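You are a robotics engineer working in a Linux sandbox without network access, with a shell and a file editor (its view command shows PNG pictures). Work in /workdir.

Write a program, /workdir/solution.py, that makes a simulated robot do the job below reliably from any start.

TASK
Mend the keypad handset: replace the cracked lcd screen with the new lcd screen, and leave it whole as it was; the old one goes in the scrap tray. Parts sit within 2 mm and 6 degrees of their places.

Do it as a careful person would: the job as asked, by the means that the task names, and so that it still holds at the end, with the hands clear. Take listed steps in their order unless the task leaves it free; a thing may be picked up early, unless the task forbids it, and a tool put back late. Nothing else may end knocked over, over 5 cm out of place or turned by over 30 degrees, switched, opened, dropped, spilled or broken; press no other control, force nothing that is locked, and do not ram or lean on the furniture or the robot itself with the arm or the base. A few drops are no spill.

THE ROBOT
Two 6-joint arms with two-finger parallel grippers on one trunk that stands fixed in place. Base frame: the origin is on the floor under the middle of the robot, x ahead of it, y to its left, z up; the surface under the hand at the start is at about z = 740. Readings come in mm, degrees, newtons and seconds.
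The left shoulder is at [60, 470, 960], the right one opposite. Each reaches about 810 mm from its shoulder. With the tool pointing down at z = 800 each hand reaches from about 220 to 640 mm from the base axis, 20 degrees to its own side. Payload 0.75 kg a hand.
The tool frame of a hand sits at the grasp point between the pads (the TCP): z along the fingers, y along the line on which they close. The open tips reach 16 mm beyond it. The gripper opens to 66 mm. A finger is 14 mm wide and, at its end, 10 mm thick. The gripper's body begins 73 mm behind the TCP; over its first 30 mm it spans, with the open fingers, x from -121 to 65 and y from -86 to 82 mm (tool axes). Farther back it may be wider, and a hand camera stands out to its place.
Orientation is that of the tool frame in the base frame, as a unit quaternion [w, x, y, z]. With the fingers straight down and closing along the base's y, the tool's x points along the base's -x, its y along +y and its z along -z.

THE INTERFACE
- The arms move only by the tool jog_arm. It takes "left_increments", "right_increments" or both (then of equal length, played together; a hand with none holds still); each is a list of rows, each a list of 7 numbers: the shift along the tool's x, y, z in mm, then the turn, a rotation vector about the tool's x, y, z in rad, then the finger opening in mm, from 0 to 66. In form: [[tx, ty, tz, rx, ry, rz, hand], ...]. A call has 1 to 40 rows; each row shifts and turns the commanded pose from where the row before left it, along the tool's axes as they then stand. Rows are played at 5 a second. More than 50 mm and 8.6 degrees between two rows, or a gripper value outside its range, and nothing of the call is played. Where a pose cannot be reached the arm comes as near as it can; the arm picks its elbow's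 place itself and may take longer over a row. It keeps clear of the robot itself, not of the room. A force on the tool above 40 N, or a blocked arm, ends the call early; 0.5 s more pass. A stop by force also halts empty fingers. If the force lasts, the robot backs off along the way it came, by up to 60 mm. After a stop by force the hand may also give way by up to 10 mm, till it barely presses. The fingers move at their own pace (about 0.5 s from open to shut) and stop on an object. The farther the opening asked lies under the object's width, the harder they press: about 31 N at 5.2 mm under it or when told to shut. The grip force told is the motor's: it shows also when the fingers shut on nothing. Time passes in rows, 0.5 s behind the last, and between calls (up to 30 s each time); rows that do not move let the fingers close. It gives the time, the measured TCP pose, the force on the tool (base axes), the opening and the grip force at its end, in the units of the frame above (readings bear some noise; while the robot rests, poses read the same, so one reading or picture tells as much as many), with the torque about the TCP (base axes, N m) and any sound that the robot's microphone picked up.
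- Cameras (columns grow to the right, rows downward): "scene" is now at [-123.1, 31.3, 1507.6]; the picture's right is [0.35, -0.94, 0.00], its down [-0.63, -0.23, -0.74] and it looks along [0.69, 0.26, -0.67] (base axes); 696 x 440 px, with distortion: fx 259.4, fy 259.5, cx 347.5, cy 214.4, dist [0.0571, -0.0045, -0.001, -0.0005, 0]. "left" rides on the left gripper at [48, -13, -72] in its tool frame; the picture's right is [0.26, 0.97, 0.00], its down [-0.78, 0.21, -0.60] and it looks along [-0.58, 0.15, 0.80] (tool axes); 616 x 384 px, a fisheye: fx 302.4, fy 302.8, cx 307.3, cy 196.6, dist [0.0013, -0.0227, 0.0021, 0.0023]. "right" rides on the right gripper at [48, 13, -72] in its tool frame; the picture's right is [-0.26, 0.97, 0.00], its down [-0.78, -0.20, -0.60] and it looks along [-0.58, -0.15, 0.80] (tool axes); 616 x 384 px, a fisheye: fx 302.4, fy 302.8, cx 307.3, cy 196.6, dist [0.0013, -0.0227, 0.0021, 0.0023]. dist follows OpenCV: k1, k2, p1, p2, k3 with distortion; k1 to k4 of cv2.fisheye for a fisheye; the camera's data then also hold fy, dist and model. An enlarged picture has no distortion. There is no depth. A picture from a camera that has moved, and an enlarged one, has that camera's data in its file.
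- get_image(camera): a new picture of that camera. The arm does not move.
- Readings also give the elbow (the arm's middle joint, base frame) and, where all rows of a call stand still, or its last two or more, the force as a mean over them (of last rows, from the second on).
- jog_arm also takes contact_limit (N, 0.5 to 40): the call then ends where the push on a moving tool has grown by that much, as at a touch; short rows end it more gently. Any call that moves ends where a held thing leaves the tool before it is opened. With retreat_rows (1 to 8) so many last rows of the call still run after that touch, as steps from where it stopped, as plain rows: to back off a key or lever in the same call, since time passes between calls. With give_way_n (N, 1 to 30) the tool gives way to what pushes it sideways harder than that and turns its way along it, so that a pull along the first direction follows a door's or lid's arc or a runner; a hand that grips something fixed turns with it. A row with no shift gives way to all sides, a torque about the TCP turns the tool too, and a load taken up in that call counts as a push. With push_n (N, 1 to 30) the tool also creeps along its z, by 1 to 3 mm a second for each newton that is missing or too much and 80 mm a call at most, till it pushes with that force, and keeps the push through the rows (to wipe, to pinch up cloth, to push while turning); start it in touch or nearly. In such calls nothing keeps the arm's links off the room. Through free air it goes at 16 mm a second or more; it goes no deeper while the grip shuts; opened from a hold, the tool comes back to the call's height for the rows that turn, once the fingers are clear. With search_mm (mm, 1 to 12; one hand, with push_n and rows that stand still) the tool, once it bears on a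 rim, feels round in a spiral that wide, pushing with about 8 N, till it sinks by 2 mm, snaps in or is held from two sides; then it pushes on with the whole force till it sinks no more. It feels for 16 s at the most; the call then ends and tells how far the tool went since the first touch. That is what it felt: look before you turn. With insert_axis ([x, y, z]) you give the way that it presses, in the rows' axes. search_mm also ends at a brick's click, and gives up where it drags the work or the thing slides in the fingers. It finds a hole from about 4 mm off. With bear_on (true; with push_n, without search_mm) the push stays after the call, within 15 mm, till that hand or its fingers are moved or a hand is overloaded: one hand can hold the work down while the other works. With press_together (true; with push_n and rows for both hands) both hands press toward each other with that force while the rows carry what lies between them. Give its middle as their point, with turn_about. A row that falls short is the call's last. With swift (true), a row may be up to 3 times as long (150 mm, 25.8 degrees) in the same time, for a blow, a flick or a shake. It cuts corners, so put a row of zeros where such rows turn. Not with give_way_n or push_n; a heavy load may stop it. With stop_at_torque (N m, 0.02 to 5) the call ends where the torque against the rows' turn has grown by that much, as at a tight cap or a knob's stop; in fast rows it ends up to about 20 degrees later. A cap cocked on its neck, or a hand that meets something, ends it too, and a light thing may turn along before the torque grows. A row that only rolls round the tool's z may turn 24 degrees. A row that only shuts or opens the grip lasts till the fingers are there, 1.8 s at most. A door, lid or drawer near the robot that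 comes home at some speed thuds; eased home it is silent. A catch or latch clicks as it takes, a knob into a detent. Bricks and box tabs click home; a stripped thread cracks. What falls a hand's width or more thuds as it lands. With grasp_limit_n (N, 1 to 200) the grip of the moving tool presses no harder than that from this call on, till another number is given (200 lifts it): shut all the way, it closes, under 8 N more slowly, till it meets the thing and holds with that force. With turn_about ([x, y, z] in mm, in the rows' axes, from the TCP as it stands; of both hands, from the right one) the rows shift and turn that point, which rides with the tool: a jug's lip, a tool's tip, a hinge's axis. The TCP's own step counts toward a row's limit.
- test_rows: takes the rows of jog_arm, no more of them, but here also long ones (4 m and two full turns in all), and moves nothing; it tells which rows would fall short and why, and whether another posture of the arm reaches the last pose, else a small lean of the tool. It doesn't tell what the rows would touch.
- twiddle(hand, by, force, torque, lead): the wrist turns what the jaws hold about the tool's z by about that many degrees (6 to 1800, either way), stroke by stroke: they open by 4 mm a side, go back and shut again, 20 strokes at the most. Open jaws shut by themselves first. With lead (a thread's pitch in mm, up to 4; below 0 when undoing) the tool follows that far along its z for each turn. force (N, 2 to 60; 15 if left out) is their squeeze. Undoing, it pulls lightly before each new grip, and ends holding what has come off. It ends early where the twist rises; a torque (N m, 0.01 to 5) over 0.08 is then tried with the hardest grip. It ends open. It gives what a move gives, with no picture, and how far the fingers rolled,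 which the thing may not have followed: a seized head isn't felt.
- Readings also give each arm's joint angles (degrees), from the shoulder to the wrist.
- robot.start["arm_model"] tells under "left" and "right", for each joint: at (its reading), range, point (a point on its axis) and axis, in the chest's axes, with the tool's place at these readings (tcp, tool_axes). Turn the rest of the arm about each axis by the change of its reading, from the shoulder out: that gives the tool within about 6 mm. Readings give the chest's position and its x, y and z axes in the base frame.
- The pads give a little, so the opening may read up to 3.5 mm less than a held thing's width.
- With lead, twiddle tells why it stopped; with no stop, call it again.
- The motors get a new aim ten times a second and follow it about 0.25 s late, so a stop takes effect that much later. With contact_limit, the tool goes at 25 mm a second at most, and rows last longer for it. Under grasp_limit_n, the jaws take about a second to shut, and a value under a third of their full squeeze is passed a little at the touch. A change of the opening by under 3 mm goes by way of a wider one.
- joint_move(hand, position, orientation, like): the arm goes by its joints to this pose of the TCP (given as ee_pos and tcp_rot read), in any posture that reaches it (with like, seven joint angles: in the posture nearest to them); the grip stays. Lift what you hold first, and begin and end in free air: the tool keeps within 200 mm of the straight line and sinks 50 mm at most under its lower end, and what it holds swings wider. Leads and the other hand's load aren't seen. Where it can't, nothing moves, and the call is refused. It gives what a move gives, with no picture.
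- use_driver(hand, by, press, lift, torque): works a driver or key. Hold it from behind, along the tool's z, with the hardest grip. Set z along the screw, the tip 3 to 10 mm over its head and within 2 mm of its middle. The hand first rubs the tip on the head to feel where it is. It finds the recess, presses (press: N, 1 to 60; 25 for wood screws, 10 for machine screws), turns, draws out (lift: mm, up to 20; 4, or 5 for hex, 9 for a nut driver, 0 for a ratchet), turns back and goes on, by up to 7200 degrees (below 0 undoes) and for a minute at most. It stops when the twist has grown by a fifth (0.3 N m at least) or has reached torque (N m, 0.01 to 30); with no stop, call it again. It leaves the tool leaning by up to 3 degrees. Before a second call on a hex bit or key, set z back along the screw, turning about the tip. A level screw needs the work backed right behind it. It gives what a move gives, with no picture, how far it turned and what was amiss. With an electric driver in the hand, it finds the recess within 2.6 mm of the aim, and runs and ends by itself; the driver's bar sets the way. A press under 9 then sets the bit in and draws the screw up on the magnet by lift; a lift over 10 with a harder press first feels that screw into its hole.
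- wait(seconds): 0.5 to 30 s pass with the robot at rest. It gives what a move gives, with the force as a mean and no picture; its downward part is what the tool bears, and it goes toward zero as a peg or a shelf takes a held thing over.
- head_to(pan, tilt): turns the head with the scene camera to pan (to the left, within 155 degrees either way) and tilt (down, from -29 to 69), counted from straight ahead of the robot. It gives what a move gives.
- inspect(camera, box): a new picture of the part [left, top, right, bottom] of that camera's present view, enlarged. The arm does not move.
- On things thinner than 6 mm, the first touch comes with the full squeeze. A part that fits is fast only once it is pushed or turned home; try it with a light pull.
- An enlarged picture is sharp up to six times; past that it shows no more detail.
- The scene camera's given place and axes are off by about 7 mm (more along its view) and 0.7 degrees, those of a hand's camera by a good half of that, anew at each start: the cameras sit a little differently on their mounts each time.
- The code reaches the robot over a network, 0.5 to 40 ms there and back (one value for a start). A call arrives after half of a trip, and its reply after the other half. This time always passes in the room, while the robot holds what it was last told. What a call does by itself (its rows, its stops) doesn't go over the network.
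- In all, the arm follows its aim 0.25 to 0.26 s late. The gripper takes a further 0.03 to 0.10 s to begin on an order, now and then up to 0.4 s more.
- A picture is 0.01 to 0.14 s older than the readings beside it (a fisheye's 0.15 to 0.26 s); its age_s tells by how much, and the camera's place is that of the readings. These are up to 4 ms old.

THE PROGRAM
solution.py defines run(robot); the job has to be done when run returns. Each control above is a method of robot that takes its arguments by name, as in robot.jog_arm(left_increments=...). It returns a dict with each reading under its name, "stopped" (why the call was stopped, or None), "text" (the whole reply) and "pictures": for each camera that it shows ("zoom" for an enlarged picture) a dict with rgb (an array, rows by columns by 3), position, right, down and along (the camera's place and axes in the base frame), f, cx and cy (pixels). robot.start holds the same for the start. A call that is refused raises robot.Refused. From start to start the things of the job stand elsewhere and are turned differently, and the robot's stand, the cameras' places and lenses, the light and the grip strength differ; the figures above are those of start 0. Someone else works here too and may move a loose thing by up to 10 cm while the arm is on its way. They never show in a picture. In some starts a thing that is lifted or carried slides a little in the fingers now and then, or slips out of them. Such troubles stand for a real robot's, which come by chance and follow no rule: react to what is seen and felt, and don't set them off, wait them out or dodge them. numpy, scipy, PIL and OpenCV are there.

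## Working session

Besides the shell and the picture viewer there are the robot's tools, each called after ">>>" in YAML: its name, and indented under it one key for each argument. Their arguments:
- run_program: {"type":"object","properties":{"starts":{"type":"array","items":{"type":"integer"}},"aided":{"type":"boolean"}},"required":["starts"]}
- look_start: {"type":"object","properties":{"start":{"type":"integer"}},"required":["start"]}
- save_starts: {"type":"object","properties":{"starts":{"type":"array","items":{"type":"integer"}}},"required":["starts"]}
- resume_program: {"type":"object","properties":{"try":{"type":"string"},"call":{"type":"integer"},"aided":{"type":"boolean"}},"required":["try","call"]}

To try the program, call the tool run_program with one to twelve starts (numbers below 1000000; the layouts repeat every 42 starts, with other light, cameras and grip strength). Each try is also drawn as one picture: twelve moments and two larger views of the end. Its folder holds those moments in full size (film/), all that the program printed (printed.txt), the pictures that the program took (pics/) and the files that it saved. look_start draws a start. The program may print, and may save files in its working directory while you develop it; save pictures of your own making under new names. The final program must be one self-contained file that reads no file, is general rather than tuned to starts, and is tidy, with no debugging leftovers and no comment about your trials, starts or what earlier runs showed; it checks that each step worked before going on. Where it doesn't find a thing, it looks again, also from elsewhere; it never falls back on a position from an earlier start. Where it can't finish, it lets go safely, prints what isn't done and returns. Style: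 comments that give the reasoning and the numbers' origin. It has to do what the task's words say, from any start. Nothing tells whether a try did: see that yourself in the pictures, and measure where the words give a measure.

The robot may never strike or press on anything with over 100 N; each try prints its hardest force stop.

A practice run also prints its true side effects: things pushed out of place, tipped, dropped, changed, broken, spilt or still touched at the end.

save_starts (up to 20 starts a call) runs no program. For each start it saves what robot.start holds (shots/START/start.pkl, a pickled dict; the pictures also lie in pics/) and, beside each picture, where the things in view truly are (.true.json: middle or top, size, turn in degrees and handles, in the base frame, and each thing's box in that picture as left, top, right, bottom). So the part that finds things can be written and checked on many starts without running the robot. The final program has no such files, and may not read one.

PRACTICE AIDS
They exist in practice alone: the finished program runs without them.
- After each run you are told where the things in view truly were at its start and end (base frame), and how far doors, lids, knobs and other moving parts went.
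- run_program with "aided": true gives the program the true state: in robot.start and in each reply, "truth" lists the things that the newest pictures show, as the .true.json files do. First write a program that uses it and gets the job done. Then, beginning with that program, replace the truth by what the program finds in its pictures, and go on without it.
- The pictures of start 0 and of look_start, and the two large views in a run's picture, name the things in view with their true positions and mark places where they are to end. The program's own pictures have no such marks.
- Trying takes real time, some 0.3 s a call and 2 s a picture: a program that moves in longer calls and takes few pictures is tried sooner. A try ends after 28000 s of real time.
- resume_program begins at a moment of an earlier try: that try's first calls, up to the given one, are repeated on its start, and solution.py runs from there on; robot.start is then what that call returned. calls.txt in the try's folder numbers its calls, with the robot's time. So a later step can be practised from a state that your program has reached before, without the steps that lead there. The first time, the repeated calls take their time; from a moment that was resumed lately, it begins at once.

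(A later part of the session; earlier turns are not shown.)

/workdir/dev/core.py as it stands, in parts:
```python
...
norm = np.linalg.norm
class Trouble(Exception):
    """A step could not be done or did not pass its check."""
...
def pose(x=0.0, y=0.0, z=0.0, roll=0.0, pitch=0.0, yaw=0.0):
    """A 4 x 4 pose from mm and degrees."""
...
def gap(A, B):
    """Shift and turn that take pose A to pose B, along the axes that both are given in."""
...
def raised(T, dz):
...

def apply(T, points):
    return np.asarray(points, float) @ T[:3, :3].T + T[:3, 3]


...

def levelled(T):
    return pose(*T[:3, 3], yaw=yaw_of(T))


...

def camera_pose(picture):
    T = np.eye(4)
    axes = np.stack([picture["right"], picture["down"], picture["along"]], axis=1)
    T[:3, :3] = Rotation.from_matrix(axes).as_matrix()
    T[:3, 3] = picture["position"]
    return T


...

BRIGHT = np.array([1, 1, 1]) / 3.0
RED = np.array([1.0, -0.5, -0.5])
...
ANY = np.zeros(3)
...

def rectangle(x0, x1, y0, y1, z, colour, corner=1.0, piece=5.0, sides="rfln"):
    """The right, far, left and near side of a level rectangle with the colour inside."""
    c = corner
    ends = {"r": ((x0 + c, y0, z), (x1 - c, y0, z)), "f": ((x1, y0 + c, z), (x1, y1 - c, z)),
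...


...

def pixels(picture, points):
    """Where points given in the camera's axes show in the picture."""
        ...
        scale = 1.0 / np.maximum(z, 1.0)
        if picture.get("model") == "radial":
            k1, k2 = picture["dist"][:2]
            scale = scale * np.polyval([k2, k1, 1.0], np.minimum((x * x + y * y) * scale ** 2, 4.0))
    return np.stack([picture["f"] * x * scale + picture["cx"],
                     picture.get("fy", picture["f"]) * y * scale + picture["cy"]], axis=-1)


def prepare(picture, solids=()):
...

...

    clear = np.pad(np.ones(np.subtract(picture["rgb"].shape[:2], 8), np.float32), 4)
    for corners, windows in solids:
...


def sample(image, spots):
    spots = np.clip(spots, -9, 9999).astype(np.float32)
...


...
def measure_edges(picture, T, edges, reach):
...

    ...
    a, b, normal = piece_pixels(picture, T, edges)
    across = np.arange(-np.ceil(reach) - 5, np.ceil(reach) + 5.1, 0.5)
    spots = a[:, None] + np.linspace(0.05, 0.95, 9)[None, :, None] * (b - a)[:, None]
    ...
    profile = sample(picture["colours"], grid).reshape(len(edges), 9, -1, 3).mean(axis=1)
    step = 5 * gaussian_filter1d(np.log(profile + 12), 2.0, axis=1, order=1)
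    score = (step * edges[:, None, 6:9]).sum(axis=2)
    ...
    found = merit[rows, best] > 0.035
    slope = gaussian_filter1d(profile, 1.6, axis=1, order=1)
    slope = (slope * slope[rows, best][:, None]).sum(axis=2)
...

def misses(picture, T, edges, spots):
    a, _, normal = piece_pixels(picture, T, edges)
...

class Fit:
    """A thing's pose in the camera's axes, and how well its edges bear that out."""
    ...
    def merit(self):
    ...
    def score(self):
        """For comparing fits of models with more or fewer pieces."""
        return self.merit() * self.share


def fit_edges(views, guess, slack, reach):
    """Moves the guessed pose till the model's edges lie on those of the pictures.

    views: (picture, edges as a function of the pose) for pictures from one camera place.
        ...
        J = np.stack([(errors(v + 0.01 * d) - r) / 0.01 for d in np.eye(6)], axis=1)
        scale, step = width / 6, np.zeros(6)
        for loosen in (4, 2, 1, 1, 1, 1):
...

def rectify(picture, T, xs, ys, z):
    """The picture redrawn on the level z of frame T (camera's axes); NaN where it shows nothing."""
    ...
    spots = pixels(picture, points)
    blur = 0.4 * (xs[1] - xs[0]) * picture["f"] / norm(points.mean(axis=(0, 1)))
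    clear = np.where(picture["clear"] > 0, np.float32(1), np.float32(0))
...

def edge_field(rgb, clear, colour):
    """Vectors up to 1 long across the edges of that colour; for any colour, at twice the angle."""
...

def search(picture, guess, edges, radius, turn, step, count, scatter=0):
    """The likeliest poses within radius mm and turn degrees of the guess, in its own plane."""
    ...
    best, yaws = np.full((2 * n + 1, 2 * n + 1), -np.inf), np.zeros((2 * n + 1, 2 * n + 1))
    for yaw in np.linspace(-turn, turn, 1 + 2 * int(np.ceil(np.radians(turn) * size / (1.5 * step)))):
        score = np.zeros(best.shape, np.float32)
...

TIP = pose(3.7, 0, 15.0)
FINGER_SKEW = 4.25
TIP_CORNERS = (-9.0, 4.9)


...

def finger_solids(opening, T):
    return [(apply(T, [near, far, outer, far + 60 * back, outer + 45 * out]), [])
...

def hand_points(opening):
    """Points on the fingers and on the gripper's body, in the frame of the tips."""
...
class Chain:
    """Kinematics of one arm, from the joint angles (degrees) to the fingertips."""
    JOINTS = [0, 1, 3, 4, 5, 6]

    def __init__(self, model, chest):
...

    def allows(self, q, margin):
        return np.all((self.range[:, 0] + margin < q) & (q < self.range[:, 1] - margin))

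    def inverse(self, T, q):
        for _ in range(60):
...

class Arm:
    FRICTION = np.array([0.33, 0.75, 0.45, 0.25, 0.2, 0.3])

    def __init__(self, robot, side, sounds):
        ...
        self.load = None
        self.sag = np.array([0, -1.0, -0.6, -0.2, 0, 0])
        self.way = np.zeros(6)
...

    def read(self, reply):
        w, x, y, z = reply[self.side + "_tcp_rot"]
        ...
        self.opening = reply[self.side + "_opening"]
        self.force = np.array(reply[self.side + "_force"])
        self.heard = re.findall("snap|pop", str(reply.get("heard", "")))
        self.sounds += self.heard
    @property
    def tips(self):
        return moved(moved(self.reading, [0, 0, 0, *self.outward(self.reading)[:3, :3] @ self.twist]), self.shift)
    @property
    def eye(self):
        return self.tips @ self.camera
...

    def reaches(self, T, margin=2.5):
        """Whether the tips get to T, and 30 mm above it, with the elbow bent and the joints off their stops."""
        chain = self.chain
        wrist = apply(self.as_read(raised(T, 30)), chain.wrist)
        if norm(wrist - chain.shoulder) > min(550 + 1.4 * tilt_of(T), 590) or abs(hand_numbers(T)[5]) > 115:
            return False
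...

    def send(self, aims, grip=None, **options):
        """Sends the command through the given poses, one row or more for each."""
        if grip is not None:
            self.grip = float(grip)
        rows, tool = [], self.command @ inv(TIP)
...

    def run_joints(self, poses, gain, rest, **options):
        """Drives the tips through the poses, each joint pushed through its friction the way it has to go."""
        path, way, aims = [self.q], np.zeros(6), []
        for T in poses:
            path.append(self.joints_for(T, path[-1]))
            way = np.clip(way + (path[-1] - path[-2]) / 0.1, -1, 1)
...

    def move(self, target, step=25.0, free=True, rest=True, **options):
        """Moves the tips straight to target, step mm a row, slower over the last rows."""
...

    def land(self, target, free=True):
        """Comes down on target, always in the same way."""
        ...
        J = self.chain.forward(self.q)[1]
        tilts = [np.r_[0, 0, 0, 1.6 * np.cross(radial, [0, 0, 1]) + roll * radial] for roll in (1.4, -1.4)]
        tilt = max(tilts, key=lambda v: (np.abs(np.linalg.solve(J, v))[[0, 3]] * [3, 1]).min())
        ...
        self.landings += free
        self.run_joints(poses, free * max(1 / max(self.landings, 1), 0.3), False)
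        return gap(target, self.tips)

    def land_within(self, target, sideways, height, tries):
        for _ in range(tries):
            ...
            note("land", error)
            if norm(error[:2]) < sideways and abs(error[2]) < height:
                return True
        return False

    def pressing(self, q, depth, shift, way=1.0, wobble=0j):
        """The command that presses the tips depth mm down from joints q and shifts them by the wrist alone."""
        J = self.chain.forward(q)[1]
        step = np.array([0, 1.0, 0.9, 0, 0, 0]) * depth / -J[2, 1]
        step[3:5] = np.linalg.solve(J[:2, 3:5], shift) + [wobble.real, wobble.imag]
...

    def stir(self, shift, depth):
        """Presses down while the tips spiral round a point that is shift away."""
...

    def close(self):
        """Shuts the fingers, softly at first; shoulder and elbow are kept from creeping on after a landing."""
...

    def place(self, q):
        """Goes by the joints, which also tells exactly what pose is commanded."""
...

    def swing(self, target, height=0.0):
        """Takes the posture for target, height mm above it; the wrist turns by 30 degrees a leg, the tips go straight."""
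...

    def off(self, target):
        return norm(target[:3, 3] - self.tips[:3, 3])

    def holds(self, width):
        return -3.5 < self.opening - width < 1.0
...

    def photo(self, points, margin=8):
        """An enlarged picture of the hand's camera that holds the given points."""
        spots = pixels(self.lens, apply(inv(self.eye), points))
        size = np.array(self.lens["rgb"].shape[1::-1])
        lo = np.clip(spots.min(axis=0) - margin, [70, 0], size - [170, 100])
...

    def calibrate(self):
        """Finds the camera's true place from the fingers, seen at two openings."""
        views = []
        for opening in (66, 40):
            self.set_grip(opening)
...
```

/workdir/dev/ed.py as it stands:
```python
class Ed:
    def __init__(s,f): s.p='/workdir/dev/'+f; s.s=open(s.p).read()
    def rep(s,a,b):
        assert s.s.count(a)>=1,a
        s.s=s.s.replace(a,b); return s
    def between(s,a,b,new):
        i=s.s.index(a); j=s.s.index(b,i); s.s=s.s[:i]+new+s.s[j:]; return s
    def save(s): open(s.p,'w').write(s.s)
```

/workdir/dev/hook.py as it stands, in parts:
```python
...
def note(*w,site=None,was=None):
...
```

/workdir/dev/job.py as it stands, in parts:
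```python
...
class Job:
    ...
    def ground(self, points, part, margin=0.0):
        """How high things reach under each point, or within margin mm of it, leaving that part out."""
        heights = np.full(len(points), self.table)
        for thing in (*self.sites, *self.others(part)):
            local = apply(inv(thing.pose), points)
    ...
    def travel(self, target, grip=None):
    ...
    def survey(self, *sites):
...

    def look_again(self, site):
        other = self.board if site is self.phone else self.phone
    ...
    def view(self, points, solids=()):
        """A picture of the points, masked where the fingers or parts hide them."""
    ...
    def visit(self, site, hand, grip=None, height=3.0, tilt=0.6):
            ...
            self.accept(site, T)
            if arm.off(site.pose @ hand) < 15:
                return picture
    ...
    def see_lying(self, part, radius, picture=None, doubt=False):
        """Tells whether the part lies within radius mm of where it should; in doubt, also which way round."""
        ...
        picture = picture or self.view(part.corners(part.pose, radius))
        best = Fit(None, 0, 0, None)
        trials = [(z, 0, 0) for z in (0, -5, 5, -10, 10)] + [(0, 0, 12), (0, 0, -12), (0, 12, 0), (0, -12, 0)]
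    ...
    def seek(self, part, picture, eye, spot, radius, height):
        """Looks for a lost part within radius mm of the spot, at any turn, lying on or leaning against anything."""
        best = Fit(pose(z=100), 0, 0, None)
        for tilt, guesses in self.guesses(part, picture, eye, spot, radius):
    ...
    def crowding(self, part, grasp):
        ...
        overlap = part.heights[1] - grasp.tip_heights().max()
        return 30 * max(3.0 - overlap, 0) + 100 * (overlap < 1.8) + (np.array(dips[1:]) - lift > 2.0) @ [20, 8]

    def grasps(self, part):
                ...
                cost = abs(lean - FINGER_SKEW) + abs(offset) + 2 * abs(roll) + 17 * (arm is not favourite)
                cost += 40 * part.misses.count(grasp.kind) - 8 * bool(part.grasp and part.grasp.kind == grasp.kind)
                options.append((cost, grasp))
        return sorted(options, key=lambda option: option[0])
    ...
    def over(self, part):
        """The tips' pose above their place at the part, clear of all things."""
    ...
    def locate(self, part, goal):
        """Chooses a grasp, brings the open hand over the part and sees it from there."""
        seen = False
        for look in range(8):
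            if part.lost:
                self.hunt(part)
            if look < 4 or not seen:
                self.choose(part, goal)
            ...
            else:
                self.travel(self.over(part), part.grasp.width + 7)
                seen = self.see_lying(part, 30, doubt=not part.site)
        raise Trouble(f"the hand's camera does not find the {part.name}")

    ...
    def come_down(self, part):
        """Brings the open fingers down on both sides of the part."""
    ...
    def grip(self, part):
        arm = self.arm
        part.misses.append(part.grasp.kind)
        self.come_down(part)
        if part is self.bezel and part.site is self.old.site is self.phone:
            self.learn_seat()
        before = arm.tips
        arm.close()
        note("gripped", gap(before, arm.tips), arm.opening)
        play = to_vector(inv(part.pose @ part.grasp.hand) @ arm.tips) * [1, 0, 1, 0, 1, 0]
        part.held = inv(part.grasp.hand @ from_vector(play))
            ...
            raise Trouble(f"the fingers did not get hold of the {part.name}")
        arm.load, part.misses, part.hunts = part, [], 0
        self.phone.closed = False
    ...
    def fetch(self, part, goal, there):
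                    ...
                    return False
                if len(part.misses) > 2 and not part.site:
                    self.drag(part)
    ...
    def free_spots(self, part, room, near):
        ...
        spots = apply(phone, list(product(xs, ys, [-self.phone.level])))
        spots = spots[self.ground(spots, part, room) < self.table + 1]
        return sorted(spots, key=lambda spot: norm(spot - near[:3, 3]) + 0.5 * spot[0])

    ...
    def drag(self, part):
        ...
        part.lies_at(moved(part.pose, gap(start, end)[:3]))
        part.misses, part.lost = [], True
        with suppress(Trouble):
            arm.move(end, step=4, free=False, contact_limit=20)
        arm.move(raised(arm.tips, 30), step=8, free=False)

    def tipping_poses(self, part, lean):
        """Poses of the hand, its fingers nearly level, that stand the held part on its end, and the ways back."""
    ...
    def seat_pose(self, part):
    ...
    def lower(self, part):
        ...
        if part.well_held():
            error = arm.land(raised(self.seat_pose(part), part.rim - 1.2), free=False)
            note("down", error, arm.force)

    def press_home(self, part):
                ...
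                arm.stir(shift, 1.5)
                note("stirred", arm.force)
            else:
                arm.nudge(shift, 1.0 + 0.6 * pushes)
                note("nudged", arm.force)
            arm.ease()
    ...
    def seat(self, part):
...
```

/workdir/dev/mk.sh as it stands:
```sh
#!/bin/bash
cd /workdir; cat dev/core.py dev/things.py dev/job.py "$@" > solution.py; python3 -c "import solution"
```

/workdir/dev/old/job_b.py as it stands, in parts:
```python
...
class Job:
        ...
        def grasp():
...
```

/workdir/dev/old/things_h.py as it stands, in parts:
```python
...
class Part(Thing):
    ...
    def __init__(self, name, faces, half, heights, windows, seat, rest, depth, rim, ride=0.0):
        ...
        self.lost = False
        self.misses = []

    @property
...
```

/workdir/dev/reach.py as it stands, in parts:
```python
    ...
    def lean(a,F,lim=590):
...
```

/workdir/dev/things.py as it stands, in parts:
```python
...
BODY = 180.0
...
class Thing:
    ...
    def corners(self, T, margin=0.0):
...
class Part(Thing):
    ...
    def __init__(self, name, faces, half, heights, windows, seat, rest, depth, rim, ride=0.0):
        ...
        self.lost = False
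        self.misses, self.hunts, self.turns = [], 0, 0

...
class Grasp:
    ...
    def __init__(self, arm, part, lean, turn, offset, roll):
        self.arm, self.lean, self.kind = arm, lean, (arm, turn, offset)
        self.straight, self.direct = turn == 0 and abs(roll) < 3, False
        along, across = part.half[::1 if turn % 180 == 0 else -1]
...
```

View /tmp/m.png

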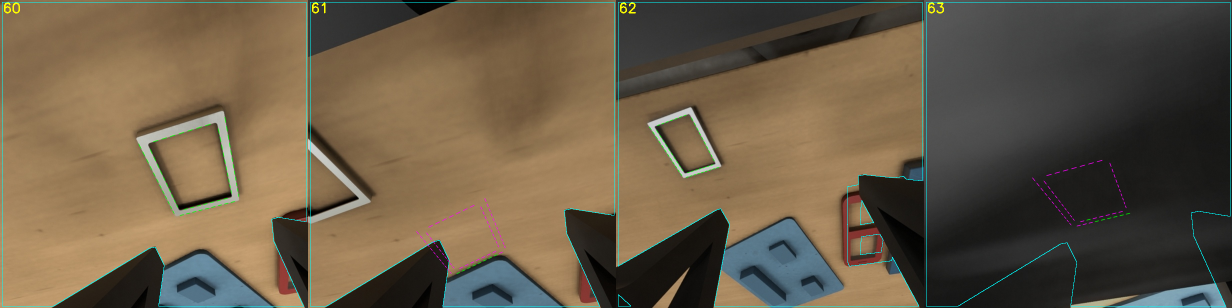

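```bash
cd /workdir/dev; python3 - <<'E'
import sys; sys.path.insert(0,'/workdir/dev')
from ed import Ed
e=Ed('core.py')
e.rep('''        self.run_joints(poses, free * max(1 / max(self.landings, 1), 0.3), False)
        return gap(target, self.tips)
''','''        sag = self.sag.copy()
        self.run_joints(poses, free * max(1 / max(self.landings, 1), 0.3), False)
        error = gap(target, self.tips)
        if free and error[2] > 5:
            self.sag = sag
            raise Trouble(f"the {self.side} hand came down on something")
        return error
''')
e.save()
e=Ed('things.py')
e.rep('self.misses, self.hunts, self.turns = [], 0, 0','self.misses = []\n        self.grips = self.hunts = self.turns = 0')
e.rep('self.straight, self.direct = turn == 0 and abs(roll) < 3, False','self.straight = turn == 0 and abs(roll) < 3\n        self.direct = self.cramped = False')
e.save()
e=Ed('job.py')
e.rep('''        heights = np.full(len(points), self.table)
''','''        heights = self.table + 110.0 * (points[:, 0] < BODY + margin)
''')
e.rep('''        return 30 * max(3.0 - overlap, 0) + 100 * (overlap < 1.8) +''','''        grasp.cramped = overlap < 1.8
        return 30 * max(3.0 - overlap, 0) + 100 * grasp.cramped +''')
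e.rep('''                cost += 40 * part.misses.count(grasp.kind) - 8 * bool(part.grasp and part.grasp.kind == grasp.kind)
''','''                cost += sum(55 * (kind[:2] == grasp.kind[:2]) + 15 * (kind == grasp.kind) for kind in part.misses)
                cost -= 8 * bool(part.grasp and part.grasp.kind == grasp.kind)
''')
e.rep('''        seen = False
        for look in range(8):
''','''        seen = False
        if part.grips and not part.site:
            self.check_sites()
        for look in range(8):
''')
e.rep('''                self.travel(self.over(part), part.grasp.width + 7)
                seen = self.see_lying(part, 30, doubt=not part.site)
''','''                part.misses.append(part.grasp.kind)
                self.travel(self.over(part), part.grasp.width + 7)
                seen = self.see_lying(part, 30, doubt=not part.site)
                if seen or look == 0:
                    part.misses.pop()
''')
e.rep('''    def look_again(self, site):''','''    def check_sites(self):
        """Sees whether the board or the tray has been shifted by more than this camera's error."""
        known = {site: site.pose for site in (self.board, self.tray)}
        with suppress(Trouble):
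            self.survey(*known)
        for site, was in known.items():
            if norm(gap(was, site.pose)[:2]) < 7:
                site.pose = was

    def look_again(self, site):''')
e.rep('''        part.misses.append(part.grasp.kind)
        self.come_down(part)
''','''        part.misses.append(part.grasp.kind)
        part.grips += 1
        self.come_down(part)
''')
e.rep('arm.load, part.misses, part.hunts = part, [], 0','arm.load, part.misses, part.grips, part.hunts = part, [], 0, 0')
e.rep('if len(part.misses) > 2 and not part.site:','if not part.site and part.grips >= (1 if part.grasp.cramped else 3):')
e.rep('''        part.misses, part.lost = [], True
''','''        part.misses, part.grips, part.lost = [], 0, True
''')
e.rep('''        arm.move(raised(arm.tips, 30), step=8, free=False)
''','''        arm.move(raised(arm.tips, 30), step=8, free=False)
        self.check_sites()
''')
e.rep('''        spots = spots[self.ground(spots, part, room) < self.table + 1]
''','''        spots = spots[(self.ground(spots, part, room) < self.table + 1) & (spots[:, 0] > BODY + 110)]
''')
e.save()
E
cd ..; grep -n "def drag" -A24 dev/job.py; dev/mk.sh dev/hook.py dev/drop.py
```

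```text
582:    def drag(self, part):
583-        """Sets the shut fingers lightly on a part that is hemmed in, or into its window, and draws it into the open."""
584-        arm, points = self.arm, part.underside(part.pose)
585-        way = min((50 * pose(yaw=yaw)[:3, 0] for yaw in range(0, 360, 15)),
586-                  key=lambda way: sum(self.ground(points + share * way, part, 8).sum() for share in (0.2, 0.5, 1)))
587-        start = arm.outward(part.pose @ pose(z=part.heights[0] + 1))
588-        start = start @ hand_pose(arm.least_lean(moved(start, way)) + 4)
589-        end = moved(start, way)
590-        end[2, 3] = min(end[2, 3], self.ground(end[None, :3, 3], part, 10)[0] + 1.5)
591-        note("drag", way)
592-        self.travel(raised(start, 35), 0)
593-        arm.land_within(raised(start, 14), 2.0, 1.5, 3)
594-        arm.land(start, free=False)
595-        part.lies_at(moved(part.pose, gap(start, end)[:3]))
596-        part.misses, part.grips, part.lost = [], 0, True
597-        with suppress(Trouble):
598-            arm.move(end, step=4, free=False, contact_limit=20)
599-        arm.move(raised(arm.tips, 30), step=8, free=False)
600-        self.check_sites()
601-
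602-    def tipping_poses(self, part, lean):
603-        """Poses of the hand, its fingers nearly level, that stand the held part on its end, and the ways back."""
604-        arm, length = self.arm, 2 * part.half[0]
605-        spots = self.free_spots(part, length / 2 + 20, arm.tips)
606-        for spot, yaw in product(spots, sorted(range(-100, 101, 20), key=abs)):
```

```bash
cd /workdir/dev; python3 - <<'E'
import sys; sys.path.insert(0,'/workdir/dev')
from ed import Ed
e=Ed('job.py')
e.rep('''        part.misses, part.grips, part.lost = [], 0, True
''','''        part.lost = True
''')
e.rep('''        note("drag", way)
''','''        note("drag", way)
        part.misses, part.grips = [], 0
''')
e.save()
E
cd ..; dev/mk.sh dev/hook.py dev/drop.py
```

```text
(no output)
```

>>> run_program:
  starts: [128,131,132,133,134,138,139,140]
  aided: true

```text
start 128: the program ran to its end; ended at 841 s after 462 calls; force stops 0; side effects: none; picture: runs/049_start128/film.png
truly, at the start (base frame, mm): new lcd screen middle [298.0, -186.0, 755.0], turned -107.0 degrees; keypad phone middle [365.0, -50.0, 767.0], turned -90.0 degrees; keypad middle [337.0, -50.0, 774.0], turned -90.0 degrees; phone front middle [365.0, -50.0, 772.0], turned -90.0 degrees; cracked lcd screen middle [389.0, -50.0, 772.0], turned -90.0 degrees; scrap top [403.0, 137.0, 744.0], turned -127.0 degrees; spare screen board middle [332.0, -225.0, 750.0], turned -107.0 degrees; phone holder middle [365.0, -50.0, 753.0], turned -90.0 degrees; scrap tray middle [403.0, 137.0, 751.0], turned -127.0 degrees; keypad phone leaflet middle [700.0, -173.0, 873.0], turned -73.0 degrees; replacement screen middle [305.0, -533.0, 754.0], turned -90.0 degrees; pressure plate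 middle [465.0, -533.0, 757.0], turned -90.0 degrees
truly, at the end (base frame, mm): new lcd screen middle [389.0, -50.0, 772.0], turned -90.0 degrees; keypad phone middle [365.0, -50.0, 767.0], turned -90.0 degrees; keypad middle [337.0, -50.0, 774.0], turned -90.0 degrees; screen bezel middle [389.0, -50.0, 773.0], turned -90.0 degrees; phone front middle [365.0, -50.0, 772.0], turned -90.0 degrees; cracked lcd screen middle [400.0, 137.0, 746.0], turned -46.0 degrees; scrap top [403.0, 137.0, 744.0], turned -127.0 degrees; spare screen board middle [331.0, -222.0, 750.0], turned -109.0 degrees; folded blue t-shirt middle [405.0, 546.0, 769.0], turned -89.0 degrees; replacement screen middle [305.0, -533.0, 754.0], turned -90.0 degrees; folded blue t-shirt middle [411.0, 538.0, 749.0], turned -91.0 degrees; scrap tray middle [403.0, 137.0, 751.0], turned -127.0 degrees; pressure plate middle [465.0, -533.0, 757.0], turned -90.0 degrees; phone holder middle [365.0, -50.0, 753.0], turned -90.0 degrees; purple phone middle [305.0, -625.0, 757.0], turned -90.0 degrees; phone board middle [385.0, -625.0, 746.0], turned -90.0 degrees
calls 462 downs 3 stirs 3 lands 46 ['209 fingers did not get hold of the new screen', '310 fingers do not get down beside the bezel', '356 fingers do not get down beside the bezel'] injected 5

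start 131: the program ran to its end; ended at 960 s after 498 calls; force stops 0; side effects: none; picture: runs/049_start131/film.png
truly, at the start (base frame, mm): new lcd screen middle [374.0, -130.0, 755.0], turned -70.0 degrees; keypad phone middle [365.0, 50.0, 767.0], turned -90.0 degrees; keypad middle [337.0, 50.0, 774.0], turned -90.0 degrees; phone front middle [365.0, 50.0, 772.0], turned -90.0 degrees; cracked lcd screen middle [389.0, 50.0, 772.0], turned -90.0 degrees; scrap top [365.0, 198.0, 744.0], turned -130.0 degrees; scrap tray middle [365.0, 198.0, 751.0], turned -130.0 degrees; spare screen board middle [425.0, -141.0, 750.0], turned -70.0 degrees; phone holder middle [365.0, 50.0, 753.0], turned -90.0 degrees; keypad phone leaflet middle [676.0, 100.0, 873.0], turned -85.0 degrees
truly, at the end (base frame, mm): new lcd screen middle [389.0, 50.0, 772.0], turned -90.0 degrees; keypad phone middle [365.0, 50.0, 767.0], turned -90.0 degrees; keypad middle [337.0, 50.0, 774.0], turned -90.0 degrees; screen bezel middle [389.0, 50.0, 773.0], turned -90.0 degrees; phone front middle [365.0, 50.0, 772.0], turned -90.0 degrees; cracked lcd screen middle [366.0, 200.0, 746.0], turned -129.0 degrees; scrap top [365.0, 198.0, 744.0], turned -130.0 degrees; replacement screen middle [305.0, -433.0, 754.0], turned -90.0 degrees; scrap tray middle [365.0, 198.0, 751.0], turned -130.0 degrees; pressure plate middle [465.0, -433.0, 757.0], turned -90.0 degrees; purple phone middle [305.0, -525.0, 757.0], turned -90.0 degrees; phone board middle [385.0, -525.0, 746.0], turned -90.0 degrees; spare screen board middle [425.0, -141.0, 750.0], turned -70.0 degrees; foam pad middle [465.0, -525.0, 755.0], turned -90.0 degrees; bed pad middle [305.0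, -617.0, 755.0], turned -90.0 degrees; phone holder middle [365.0, 50.0, 753.0], turned -90.0 degrees
calls 498 downs 4 stirs 3 lands 31 ['51 fingers do not get down beside the front', '75 fingers do not get down beside the front', '108 fingers do not get down beside the front', '259 left arm was stopped: stopped in row 7 (left hand): the held thing', '358 right arm was stopped: stopped in row 7 (right hand): the held thi'] injected 4

start 132: the program ran to its end; ended at 584 s after 322 calls; force stops 0; side effects: none; picture: runs/049_start132/film.png
truly, at the start (base frame, mm): new lcd screen middle [321.0, -147.0, 755.0], turned -76.0 degrees; keypad phone middle [365.0, 0.0, 767.0], turned -90.0 degrees; keypad middle [337.0, 0.0, 774.0], turned -90.0 degrees; phone front middle [365.0, 0.0, 772.0], turned -90.0 degrees; cracked lcd screen middle [389.0, 0.0, 772.0], turned -90.0 degrees; scrap top [323.0, 161.0, 744.0], turned -68.0 degrees; scrap tray middle [323.0, 161.0, 751.0], turned -68.0 degrees; phone holder middle [365.0, 0.0, 753.0], turned -90.0 degrees; spare screen board middle [371.0, -163.0, 750.0], turned -76.0 degrees; keypad phone leaflet middle [635.0, -46.0, 873.0], turned -86.0 degrees
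truly, at the end (base frame, mm): new lcd screen middle [389.0, 0.0, 772.0], turned -90.0 degrees; keypad phone middle [365.0, 0.0, 767.0], turned -90.0 degrees; keypad middle [337.0, 0.0, 774.0], turned -90.0 degrees; screen bezel middle [389.0, 0.0, 773.0], turned -90.0 degrees; phone front middle [365.0, 0.0, 772.0], turned -90.0 degrees; cracked lcd screen middle [324.0, 161.0, 746.0], turned -142.0 degrees; scrap top [323.0, 161.0, 744.0], turned -68.0 degrees; replacement screen middle [305.0, -483.0, 754.0], turned -90.0 degrees; scrap tray middle [323.0, 161.0, 751.0], turned -68.0 degrees; spare screen board middle [371.0, -163.0, 750.0], turned -76.0 degrees; pressure plate middle [465.0, -483.0, 757.0], turned -90.0 degrees; purple phone middle [305.0, -575.0, 757.0], turned -90.0 degrees; folded blue t-shirt middle [405.0, 596.0, 769.0], turned -89.0 degrees; folded blue t-shirt middle [411.0, 588.0, 749.0], turned -91.0 degrees; phone board middle [385.0, -575.0, 746.0], turned -90.0 degrees; foam pad middle [465.0, -575.0, 755.0], turned -90.0 degrees
calls 322 downs 3 stirs 1 lands 27 ['98 left arm was stopped: stopped in row 7 (left hand): the held thing '] injected 4

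start 133: the program ran to its end; ended at 960 s after 510 calls; force stops 0; side effects: none; picture: runs/049_start133/film.png
truly, at the start (base frame, mm): new lcd screen middle [393.0, -171.0, 755.0], turned -79.0 degrees; keypad middle [387.0, 0.0, 774.0], turned -90.0 degrees; phone front middle [415.0, 0.0, 772.0], turned -90.0 degrees; cracked lcd screen middle [439.0, 0.0, 772.0], turned -90.0 degrees; scrap top [361.0, 173.0, 744.0], turned -92.0 degrees; spare screen board middle [442.0, -190.0, 750.0], turned -79.0 degrees; phone holder middle [415.0, 0.0, 753.0], turned -90.0 degrees; scrap tray middle [361.0, 173.0, 751.0], turned -92.0 degrees; replacement screen middle [355.0, -483.0, 754.0], turned -90.0 degrees
truly, at the end (base frame, mm): new lcd screen middle [439.0, 0.0, 772.0], turned -89.0 degrees; keypad phone middle [415.0, 0.0, 767.0], turned -90.0 degrees; keypad middle [387.0, 0.0, 774.0], turned -90.0 degrees; screen bezel middle [439.0, 0.0, 773.0], turned -90.0 degrees; phone front middle [415.0, 0.0, 772.0], turned -90.0 degrees; cracked lcd screen middle [354.0, 159.0, 746.0], turned -164.0 degrees; scrap top [361.0, 173.0, 744.0], turned -92.0 degrees; replacement screen middle [355.0, -483.0, 754.0], turned -90.0 degrees; scrap tray middle [361.0, 173.0, 751.0], turned -92.0 degrees; spare screen board middle [464.0, -182.0, 750.0], turned -77.0 degrees; purple phone middle [355.0, -575.0, 757.0], turned -90.0 degrees; pressure plate middle [515.0, -483.0, 757.0], turned -90.0 degrees; phone board middle [435.0, -575.0, 746.0], turned -90.0 degrees; folded blue t-shirt middle [455.0, 596.0, 769.0], turned -89.0 degrees; folded blue t-shirt middle [461.0, 588.0, 749.0], turned -91.0 degrees; foam pad middle [515.0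, -575.0, 755.0], turned -90.0 degrees
calls 510 downs 4 stirs 4 lands 37 ['44 right hand came down on something', '74 right hand came down on something', '89 right hand came down on something', '108 right hand came down on something', '140 fingers do not get down beside the front'] injected 2

start 134: the program ran to its end; ended at 971 s after 537 calls; force stops 0; side effects: none; picture: runs/049_start134/film.png
truly, at the start (base frame, mm): new lcd screen middle [472.0, -186.0, 755.0], turned -84.0 degrees; keypad middle [437.0, -50.0, 774.0], turned -90.0 degrees; phone front middle [465.0, -50.0, 772.0], turned -90.0 degrees; cracked lcd screen middle [489.0, -50.0, 772.0], turned -90.0 degrees; scrap top [480.0, 140.0, 744.0], turned -66.0 degrees; scrap tray middle [480.0, 140.0, 751.0], turned -66.0 degrees; phone holder middle [465.0, -50.0, 753.0], turned -90.0 degrees; spare screen board middle [519.0, -209.0, 750.0], turned -84.0 degrees; replacement screen middle [405.0, -533.0, 754.0], turned -90.0 degrees
truly, at the end (base frame, mm): new lcd screen middle [489.0, -50.0, 772.0], turned -90.0 degrees; keypad phone middle [465.0, -50.0, 767.0], turned -90.0 degrees; keypad middle [437.0, -50.0, 774.0], turned -90.0 degrees; screen bezel middle [489.0, -50.0, 773.0], turned -90.0 degrees; phone front middle [465.0, -50.0, 772.0], turned -90.0 degrees; cracked lcd screen middle [486.0, 129.0, 746.0], turned -39.0 degrees; scrap top [480.0, 140.0, 744.0], turned -66.0 degrees; replacement screen middle [405.0, -533.0, 754.0], turned -90.0 degrees; spare screen board middle [519.0, -209.0, 750.0], turned -84.0 degrees; scrap tray middle [480.0, 140.0, 751.0], turned -66.0 degrees; folded blue t-shirt middle [505.0, 546.0, 769.0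], turned -89.0 degrees; folded blue t-shirt middle [511.0, 538.0, 749.0], turned -91.0 degrees; purple phone middle [405.0, -625.0, 757.0], turned -90.0 degrees; phone holder middle [465.0, -50.0, 753.0], turned -90.0 degrees; pressure plate middle [565.0, -533.0, 757.0], turned -90.0 degrees; phone board middle [485.0, -625.0, 746.0], turned -90.0 degrees
calls 537 downs 5 stirs 11 lands 34 ['94 right hand came down on something', '180 left arm was stopped: stopped in row 8 (left hand): the held thing', '281 bezel is no longer where it was', '423 right arm was stopped: stopped in row 13 (right hand): the held th', '455 bezel has come loose under the front'] injected 6

start 138: the program ran to its end; ended at 627 s after 336 calls; force stops 0; side effects: none; picture: runs/049_start138/film.png
truly, at the start (base frame, mm): new lcd screen middle [362.0, -279.0, 755.0], turned -73.0 degrees; keypad phone middle [415.0, -100.0, 767.0], turned -90.0 degrees; keypad middle [387.0, -100.0, 774.0], turned -90.0 degrees; phone front middle [415.0, -100.0, 772.0], turned -90.0 degrees; cracked lcd screen middle [439.0, -100.0, 772.0], turned -90.0 degrees; scrap top [435.0, 80.0, 744.0], turned -65.0 degrees; spare screen board middle [412.0, -293.0, 750.0], turned -73.0 degrees; scrap tray middle [435.0, 80.0, 751.0], turned -65.0 degrees; phone holder middle [415.0, -100.0, 753.0], turned -90.0 degrees; replacement screen middle [355.0, -583.0, 754.0], turned -90.0 degrees; keypad phone leaflet middle [710.0, -25.0, 873.0], turned -104.0 degrees; pressure plate middle [515.0, -583.0, 757.0], turned -90.0 degrees
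truly, at the end (base frame, mm): new lcd screen middle [439.0, -100.0, 772.0], turned -90.0 degrees; keypad phone middle [415.0, -100.0, 767.0], turned -90.0 degrees; keypad middle [387.0, -100.0, 774.0], turned -90.0 degrees; screen bezel middle [439.0, -100.0, 773.0], turned -90.0 degrees; phone front middle [415.0, -100.0, 772.0], turned -90.0 degrees; cracked lcd screen middle [432.0, 78.0, 746.0], turned -30.0 degrees; scrap top [435.0, 80.0, 744.0], turned -65.0 degrees; spare screen board middle [423.0, -298.0, 750.0], turned -74.0 degrees; folded blue t-shirt middle [455.0, 496.0, 769.0], turned -89.0 degrees; folded blue t-shirt middle [461.0, 488.0, 749.0], turned -91.0 degrees; replacement screen middle [355.0, -583.0, 754.0], turned -90.0 degrees; phone holder middle [415.0, -100.0, 753.0], turned -90.0 degrees; scrap tray middle [435.0, 80.0, 751.0], turned -65.0 degrees; pressure plate middle [515.0, -583.0, 757.0], turned -90.0 degrees; purple phone middle [355.0, -675.0, 757.0], turned -90.0 degrees; phone board middle [435.0, -675.0, 746.0], turned -90.0 degrees
calls 336 downs 3 stirs 3 lands 33 ['45 right hand came down on something', '60 right hand came down on something', '75 right hand came down on something', '197 right arm was stopped: stopped in row 9 (right hand): the held thi'] injected 3

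start 139: the program ran to its end; ended at 513 s after 294 calls; force stops 0; side effects: none; picture: runs/049_start139/film.png
truly, at the start (base frame, mm): new lcd screen middle [420.0, -256.0, 755.0], turned -105.0 degrees; keypad phone middle [465.0, -100.0, 767.0], turned -90.0 degrees; keypad middle [437.0, -100.0, 774.0], turned -90.0 degrees; phone front middle [465.0, -100.0, 772.0], turned -90.0 degrees; cracked lcd screen middle [489.0, -100.0, 772.0], turned -90.0 degrees; scrap top [475.0, 108.0, 744.0], turned -68.0 degrees; spare screen board middle [456.0, -294.0, 750.0], turned -105.0 degrees; scrap tray middle [475.0, 108.0, 751.0], turned -68.0 degrees; phone holder middle [465.0, -100.0, 753.0], turned -90.0 degrees; replacement screen middle [405.0, -583.0, 754.0], turned -90.0 degrees; pressure plate middle [565.0, -583.0, 757.0], turned -90.0 degrees; purple phone middle [405.0, -675.0, 757.0], turned -90.0 degrees; phone board middle [485.0, -675.0, 746.0], turned -90.0 degrees
truly, at the end (base frame, mm): new lcd screen middle [489.0, -100.0, 772.0], turned -90.0 degrees; keypad phone middle [465.0, -100.0, 767.0], turned -90.0 degrees; keypad middle [437.0, -100.0, 774.0], turned -90.0 degrees; screen bezel middle [489.0, -100.0, 773.0], turned -90.0 degrees; phone front middle [465.0, -100.0, 772.0], turned -90.0 degrees; cracked lcd screen middle [478.0, 112.0, 746.0], turned -11.0 degrees; scrap top [475.0, 108.0, 744.0], turned -68.0 degrees; spare screen board middle [455.0, -297.0, 750.0], turned -104.0 degrees; folded blue t-shirt middle [505.0, 496.0, 769.0], turned -89.0 degrees; folded blue t-shirt middle [511.0, 488.0, 749.0], turned -91.0 degrees; replacement screen middle [405.0, -583.0, 754.0], turned -90.0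 degrees; scrap tray middle [475.0, 108.0, 751.0], turned -68.0 degrees; phone holder middle [465.0, -100.0, 753.0], turned -90.0 degrees; purple phone middle [405.0, -675.0, 757.0], turned -90.0 degrees; pressure plate middle [565.0, -583.0, 757.0], turned -90.0 degrees
calls 294 downs 3 stirs 1 lands 21 ['92 right arm was stopped: stopped in row 7 (right hand): the held thin', '146 fingers do not get down beside the new screen'] injected 3

start 140: the program ran to its end; ended at 784 s after 412 calls; force stops 0; side effects: none; picture: runs/049_start140/film.png
truly, at the start (base frame, mm): new lcd screen middle [329.0, -144.0, 755.0], turned -75.0 degrees; keypad middle [387.0, 0.0, 774.0], turned -90.0 degrees; phone front middle [415.0, 0.0, 772.0], turned -90.0 degrees; cracked lcd screen middle [439.0, 0.0, 772.0], turned -90.0 degrees; scrap top [397.0, 145.0, 744.0], turned -63.0 degrees; spare screen board middle [379.0, -160.0, 750.0], turned -75.0 degrees; scrap tray middle [397.0, 145.0, 751.0], turned -63.0 degrees; phone holder middle [415.0, 0.0, 753.0], turned -90.0 degrees; keypad phone leaflet middle [669.0, 58.0, 873.0], turned -75.0 degrees; replacement screen middle [355.0, -483.0, 754.0], turned -90.0 degrees
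truly, at the end (base frame, mm): new lcd screen middle [439.0, 0.0, 772.0], turned -90.0 degrees; keypad phone middle [415.0, 0.0, 767.0], turned -90.0 degrees; keypad middle [387.0, 0.0, 774.0], turned -90.0 degrees; screen bezel middle [439.0, 0.0, 773.0], turned -90.0 degrees; phone front middle [415.0, 0.0, 772.0], turned -90.0 degrees; cracked lcd screen middle [398.0, 144.0, 746.0], turned -133.0 degrees; scrap top [397.0, 145.0, 744.0], turned -63.0 degrees; replacement screen middle [355.0, -483.0, 754.0], turned -90.0 degrees; spare screen board middle [380.0, -159.0, 750.0], turned -75.0 degrees; scrap tray middle [397.0, 145.0, 751.0], turned -63.0 degrees; purple phone middle [355.0, -575.0, 757.0], turned -90.0 degrees; pressure plate middle [515.0, -483.0, 757.0], turned -90.0 degrees; phone board middle [435.0, -575.0, 746.0], turned -90.0 degrees; folded blue t-shirt middle [455.0, 596.0, 769.0], turned -89.0 degrees; folded blue t-shirt middle [461.0, 588.0, 749.0], turned -91.0 degrees; foam pad middle [515.0, -575.0, 755.0], turned -90.0 degrees
calls 412 downs 3 stirs 4 lands 32 ['320 right hand came down on something', '334 right hand came down on something', '346 right hand came down on something', '403 front is not fast in its seat'] injected 4
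```

```bash
cd /workdir/dev; for f in core things job; do cp $f.py old/${f}_j.py; done; python3 - <<'E'
import sys; sys.path.insert(0,'/workdir/dev')
from ed import Ed
e=Ed('core.py')
def doc(head,text):
    """put a docstring under a def/class line"""
    assert e.s.count(head)==1,(head,e.s.count(head))
    ind=' '*(len(head)-len(head.lstrip())+4)
    i=e.s.index(head); j=e.s.index(':\n',i)+2
    if e.s[j:].lstrip(' ').startswith('"""'):
        k=e.s.index('"""\n',j+len(ind)+3)+4
    else: k=j
    body=('\n'.join((ind+l if l else '') for l in text.split('\n'))).lstrip()
    e.s=e.s[:j]+ind+'"""'+body+'"""\n'+e.s[k:]
def above(anchor,text):
    assert e.s.count(anchor)==1,(anchor,e.s.count(anchor))
    i=e.s.rfind('\n',0,e.s.index(anchor))+1
    line=e.s[i:]; ind=' '*(len(line)-len(line.lstrip(' ')))
    e.s=e.s[:i]+''.join(ind+'# '+l+'\n' for l in text.split('\n'))+e.s[i:]
open('cm.py','w').write('''from ed import Ed
class Cm(Ed):
    def doc(e,head,text):
        assert e.s.count(head)==1,(head,e.s.count(head))
        ind=' '*(len(head)-len(head.lstrip())+4)
        i=e.s.index(head); j=e.s.index(':\\n',i)+2
        k=e.s.index('"""\\n',j+len(ind)+3)+4 if e.s[j:].lstrip(' ').startswith('"""') else j
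        body=('\\n'.join((ind+l if l else '') for l in text.split('\\n'))).lstrip()
        e.s=e.s[:j]+ind+'"""'+body+'"""\\n'+e.s[k:]
    def above(e,anchor,text):
        assert e.s.count(anchor)==1,(anchor,e.s.count(anchor))
        i=e.s.rfind('\\n',0,e.s.index(anchor)+1)+1
        line=e.s[i:]; ind=' '*(len(line)-len(line.lstrip(' ')))
        e.s=e.s[:i]+''.join(ind+'# '+l+'\\n' for l in text.split('\\n'))+e.s[i:]
''')
e.s='''"""Mends the keypad handset.

The front and the bezel come off and wait on the spare screen board, the cracked screen goes to the scrap tray, the
new screen goes in, and bezel and front are pressed back on till their latches snap.

The parts fit to about a millimetre, while the arms' readings are off by several millimetres and degrees. So nothing
is placed by the readings alone. Each hand's camera is calibrated on its own fingers and then sees the fingers, the
held part and its goal in one picture, by fitting models of their edges. The readings, which are steady, only bridge
the way from one picture to the next. Each step ends with a look; where that look fails or a part slips, the program
finds the part again and takes the step up from there.

Lengths are in mm and angles in degrees; a pose is a 4 x 4 matrix.
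"""
'''+e.s
doc('def apply(','Points given in frame T, in the outer axes.')
doc('def levelled(','Pose T without its tilt.')
doc('def camera_pose(',"The camera's frame: x to the picture's right, y down, z along the view.")
above('BRIGHT = np.array','What grows across an edge, as weights of red, green and blue; ANY takes an edge of whatever kind.')
doc('def rectangle(','The right, far, left and near side of a level rectangle with the colour inside, less its round corners.')
e.rep('''        if picture.get("model") == "radial":
            k1, k2 = picture["dist"][:2]
            scale = scale * np.polyval([k2, k1, 1.0], np.minimum((x * x + y * y) * scale ** 2, 4.0))
''','')
doc('def pixels(',"Where points given in the camera's axes show in a hand's fisheye picture or in an enlarged one.")
above('    clear = np.pad(','The outer 4 px do not count, since an edge needs that much picture on both sides.')
doc('def sample(',"The image's values at those places between its pixels.")
above('    across = np.arange(-np.ceil','A profile every half pixel, 5 px wider than the reach for the filter, averaged along the piece against grain.')
above('    step = 5 * gaussian','Adding 12 grey levels keeps the grain of dark places from counting as edges. The factor undoes the filter\'s\nspread, so that a step reads as a share of the brightness; 3.5 % stands out from the grain.')
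above('    slope = gaussian_filter1d(profile, 1.6','A parabola through the steepest three samples places the edge to a fraction of a pixel.')
doc('def misses(','By how many pixels each measured spot lies beside its piece.')
doc('class Fit:',"A thing's pose in the camera's axes, and how well the picture bears that out.\n\nOf the shown pieces of its model, hits have an edge within a pixel; spread is the pose's uncertainty.\nsigns is further evidence for or against it, counted like hits.")
e.rep('''        return self.merit() * self.share

''','''        return self.merit() * self.share


NO_FIT = Fit(None, 0, 0, None)

''')
e.rep('best = Fit(None, 0, 0, None)','best = NO_FIT')
above('        scale, step = width / 6','Least squares in which far misses lose their weight (Geman-McClure), so that foreign edges do not pull;\nthe slack acts as a spring toward the guess.')
above('    blur = 0.4 * (xs[1]','Blurring to the width of a cell keeps thin lines from falling between the samples.')
doc('def rectify(',"The picture redrawn on the level z of frame T (camera's axes), and where that view is clear.")
doc('def edge_field(','Vectors across the edges of that colour; for any colour at twice the angle, which drops the sign.\n\nThey saturate at a slope of 4 % a cell, so that a faint edge counts as much as a glaring one.')
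doc('def search(','The count likeliest poses within radius mm and turn degrees of the guess, in its own plane.\n\nThe model is slid over the redrawn picture in cells of step mm; scatter keeps the poses that many cells apart.')
above('    for yaw in np.linspace(-turn','From one turn to the next, the farthest piece moves by a cell and a half.')
e.rep('''TIP = pose(3.7, 0, 15.0)
FINGER_SKEW = 4.25
TIP_CORNERS = (-9.0, 4.9)
''','''# The fingers' shape is measured in their own camera's pictures. All hand poses below are those of the tips: the point
# between the fingers' ends. These ends are skewed against the tool's axes, and are 14 mm wide along its x.
TIP = pose(3.7, 0, 15.0)
FINGER_SKEW = 4.25
TIP_CORNERS = (-9.0, 4.9)
''')
doc('def finger_solids(',"What the fingers hide, with T the tips' pose in the camera's axes.")
doc('def hand_points(',"Points on the fingers, the gripper's body and the wrist, in the frame of the tips.\n\nBy the gripper's data a finger ends 14 x 10 mm thick, and the body begins 73 + 15 mm above the tips.")
e.rep('''    JOINTS = [0, 1, 3, 4, 5, 6]
''','''    JOINTS = [0, 1, 3, 4, 5, 6]  # of the seven angles in the readings, the third never moves
''')
doc('    def allows(','Whether all joints are at least margin degrees off their stops.')
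doc('    def inverse(','The joints near q that put the tips at T, or as close as they get with the elbow bent by 15 degrees.')
doc('class Arm:',"A soft arm, with its hand and camera.\n\nA joint comes to rest off its command by its sag, which is learnt on the way, and by its friction, which acts\nagainst the way it last slid. So moves are planned in the joints and both are added to the command.\nThe readings are in turn off the true pose by twist (a turn in the arm's own plane) and shift.")
e.rep('''    FRICTION = np.array([0.33, 0.75, 0.45, 0.25, 0.2, 0.3])
''','''
    # Half the gap, in degrees, between where each joint rests after coming from one side and from the other.
    FRICTION = np.array([0.33, 0.75, 0.45, 0.25, 0.2, 0.3])
''')
above('        self.sag = np.array([0, -1.0','A first guess, for the centimetre that the hand hangs below its command.')
doc('    def read(','Takes in a reply. Its joint angles are rounded to 0.1 degrees, a millimetre at the tips, so they are\nrefined with the pose, which is told more finely. A latch snaps as it takes and pops as it lets go.')
e.rep('''        self.force = np.array(reply[self.side + "_force"])
''','')
doc('    def tips(',"The tips' true pose, as far as it is known.")
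doc('    def eye(',"The pose of the hand's camera.")
doc('    def reaches(',"Whether the tips get to T, and 30 mm above it, with the elbow bent and the joints off their stops.\n\nA nearly straight elbow makes fine moves erratic, so the wrist stays within 550 mm of the shoulder; up to\n590 mm are allowed where the fingers already lean.")
doc('    def send(',"Sends the command through the given poses, one row or more for each.\n\nRows keep under the limits of 50 mm and 8.6 degrees, and are rounded here, so that the command stays known.")
doc('    def run_joints(',"Drives the tips through the poses, each joint pushed through its friction the way it has to go.\n\nA joint counts as sliding after 0.1 degrees. With rest, most of that push is taken back at the end, so that\nthe arm does not creep on. The share gain of the error that is left goes into the sag.")
doc('    def move(',"Moves the tips straight to target, step mm a row, slower over the last rows; free: through free air.")
doc('    def land(',"Comes down on target, always in the same way, and returns the error.\n\nThe hand starts 14 mm higher and tilted by some degrees, and straightens as it sinks. So every joint slides\nin a known way to the last, and the error repeats to half a millimetre. Landings in free air average it into\nthe sag; one that ends 5 mm high has met something.")
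above('        tilts = [np.r_[0, 0, 0, 1.6','Of the two ways to roll, the one that moves shoulder and forearm more; these would else stand nearly still.')
doc('    def land_within(','Lands again till the error is within those bounds.')
e.rep('''            if norm(error[:2]) < sideways and abs(error[2]) < height:
                return True
        return False
''','''            if norm(error[:2]) < sideways and abs(error[2]) < height:
                return
''')
doc('    def pressing(',"The command that presses the tips depth mm down from joints q and shifts them by the wrist alone.\n\nThe wrist has the least friction. wobble adds degrees to its first two joints, as a complex number.")
doc('    def stir(',"Presses down while the tips go twice round a point that is shift away, so that a part finds its seat.\n\nThe spiral starts just beyond the wrist's friction and grows to about a millimetre and a half.")
doc('    def close(',"Shuts the fingers, with 7 N at first so that the part centres itself, and then with the full squeeze.\n\nThe push of the last landing is taken off shoulder and elbow, which would else creep on meanwhile.")
doc('    def place(',"Goes to q by the joints, which also makes the command known again; a refusal leaves the arm as it is.")
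doc('    def swing(',"Takes the posture for target, height mm above it; the wrist turns 30 degrees a leg, the tips go straight.")
e.rep('''    def off(self, target):
        return norm(target[:3, 3] - self.tips[:3, 3])

''','')
doc('    def holds(',"Whether the opening suits a thing of that width; the pads give by up to 3.5 mm.")
doc('    def photo(',"An enlarged picture of the hand's camera that holds the given points.\n\nIt spans 100 px at least, since more than six times adds no detail, and leaves out the fisheye's far sides.")
doc('    def calibrate(',"Finds the camera's true place from the fingers, seen at two openings.\n\nIts given place is off by about 4 mm and 0.3 degrees, so the fit starts from a grid of twice that width.")
e.save()
E
python3 - <<'E'
import sys; sys.path.insert(0,'/workdir/dev')
from ed import Ed
e=Ed('job.py')
e.rep('if arm.off(site.pose @ hand) < 15:','if norm(gap(arm.tips, site.pose @ hand)[:3]) < 15:')
e.rep('best = Fit(None, 0, 0, None)','best = NO_FIT').rep('best = Fit(pose(z=100), 0, 0, None)','best = NO_FIT')
e.rep('''        before = arm.tips
        arm.close()
        note("gripped", gap(before, arm.tips), arm.opening)
''','''        arm.close()
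        note("gripped", gap(part.pose @ part.grasp.hand, arm.tips), arm.opening)
''')
e.rep('''            error = arm.land(raised(self.seat_pose(part), part.rim - 1.2), free=False)
            note("down", error, arm.force)
''','''            arm.land(raised(self.seat_pose(part), part.rim - 1.2), free=False)
            note("down", gap(raised(self.seat_pose(part), part.rim - 1.2), arm.tips))
''')
e.rep('note("stirred", arm.force)','note("stirred")').rep('note("nudged", arm.force)','note("nudged")')
e.save()
E
grep -n "\.off(\|\.force" core.py things.py job.py; awk 'length>120{print FILENAME": "FNR": "length}' core.py things.py job.py
```

```text
core.py: 546: 121
job.py: 280: 121
job.py: 387: 140
```

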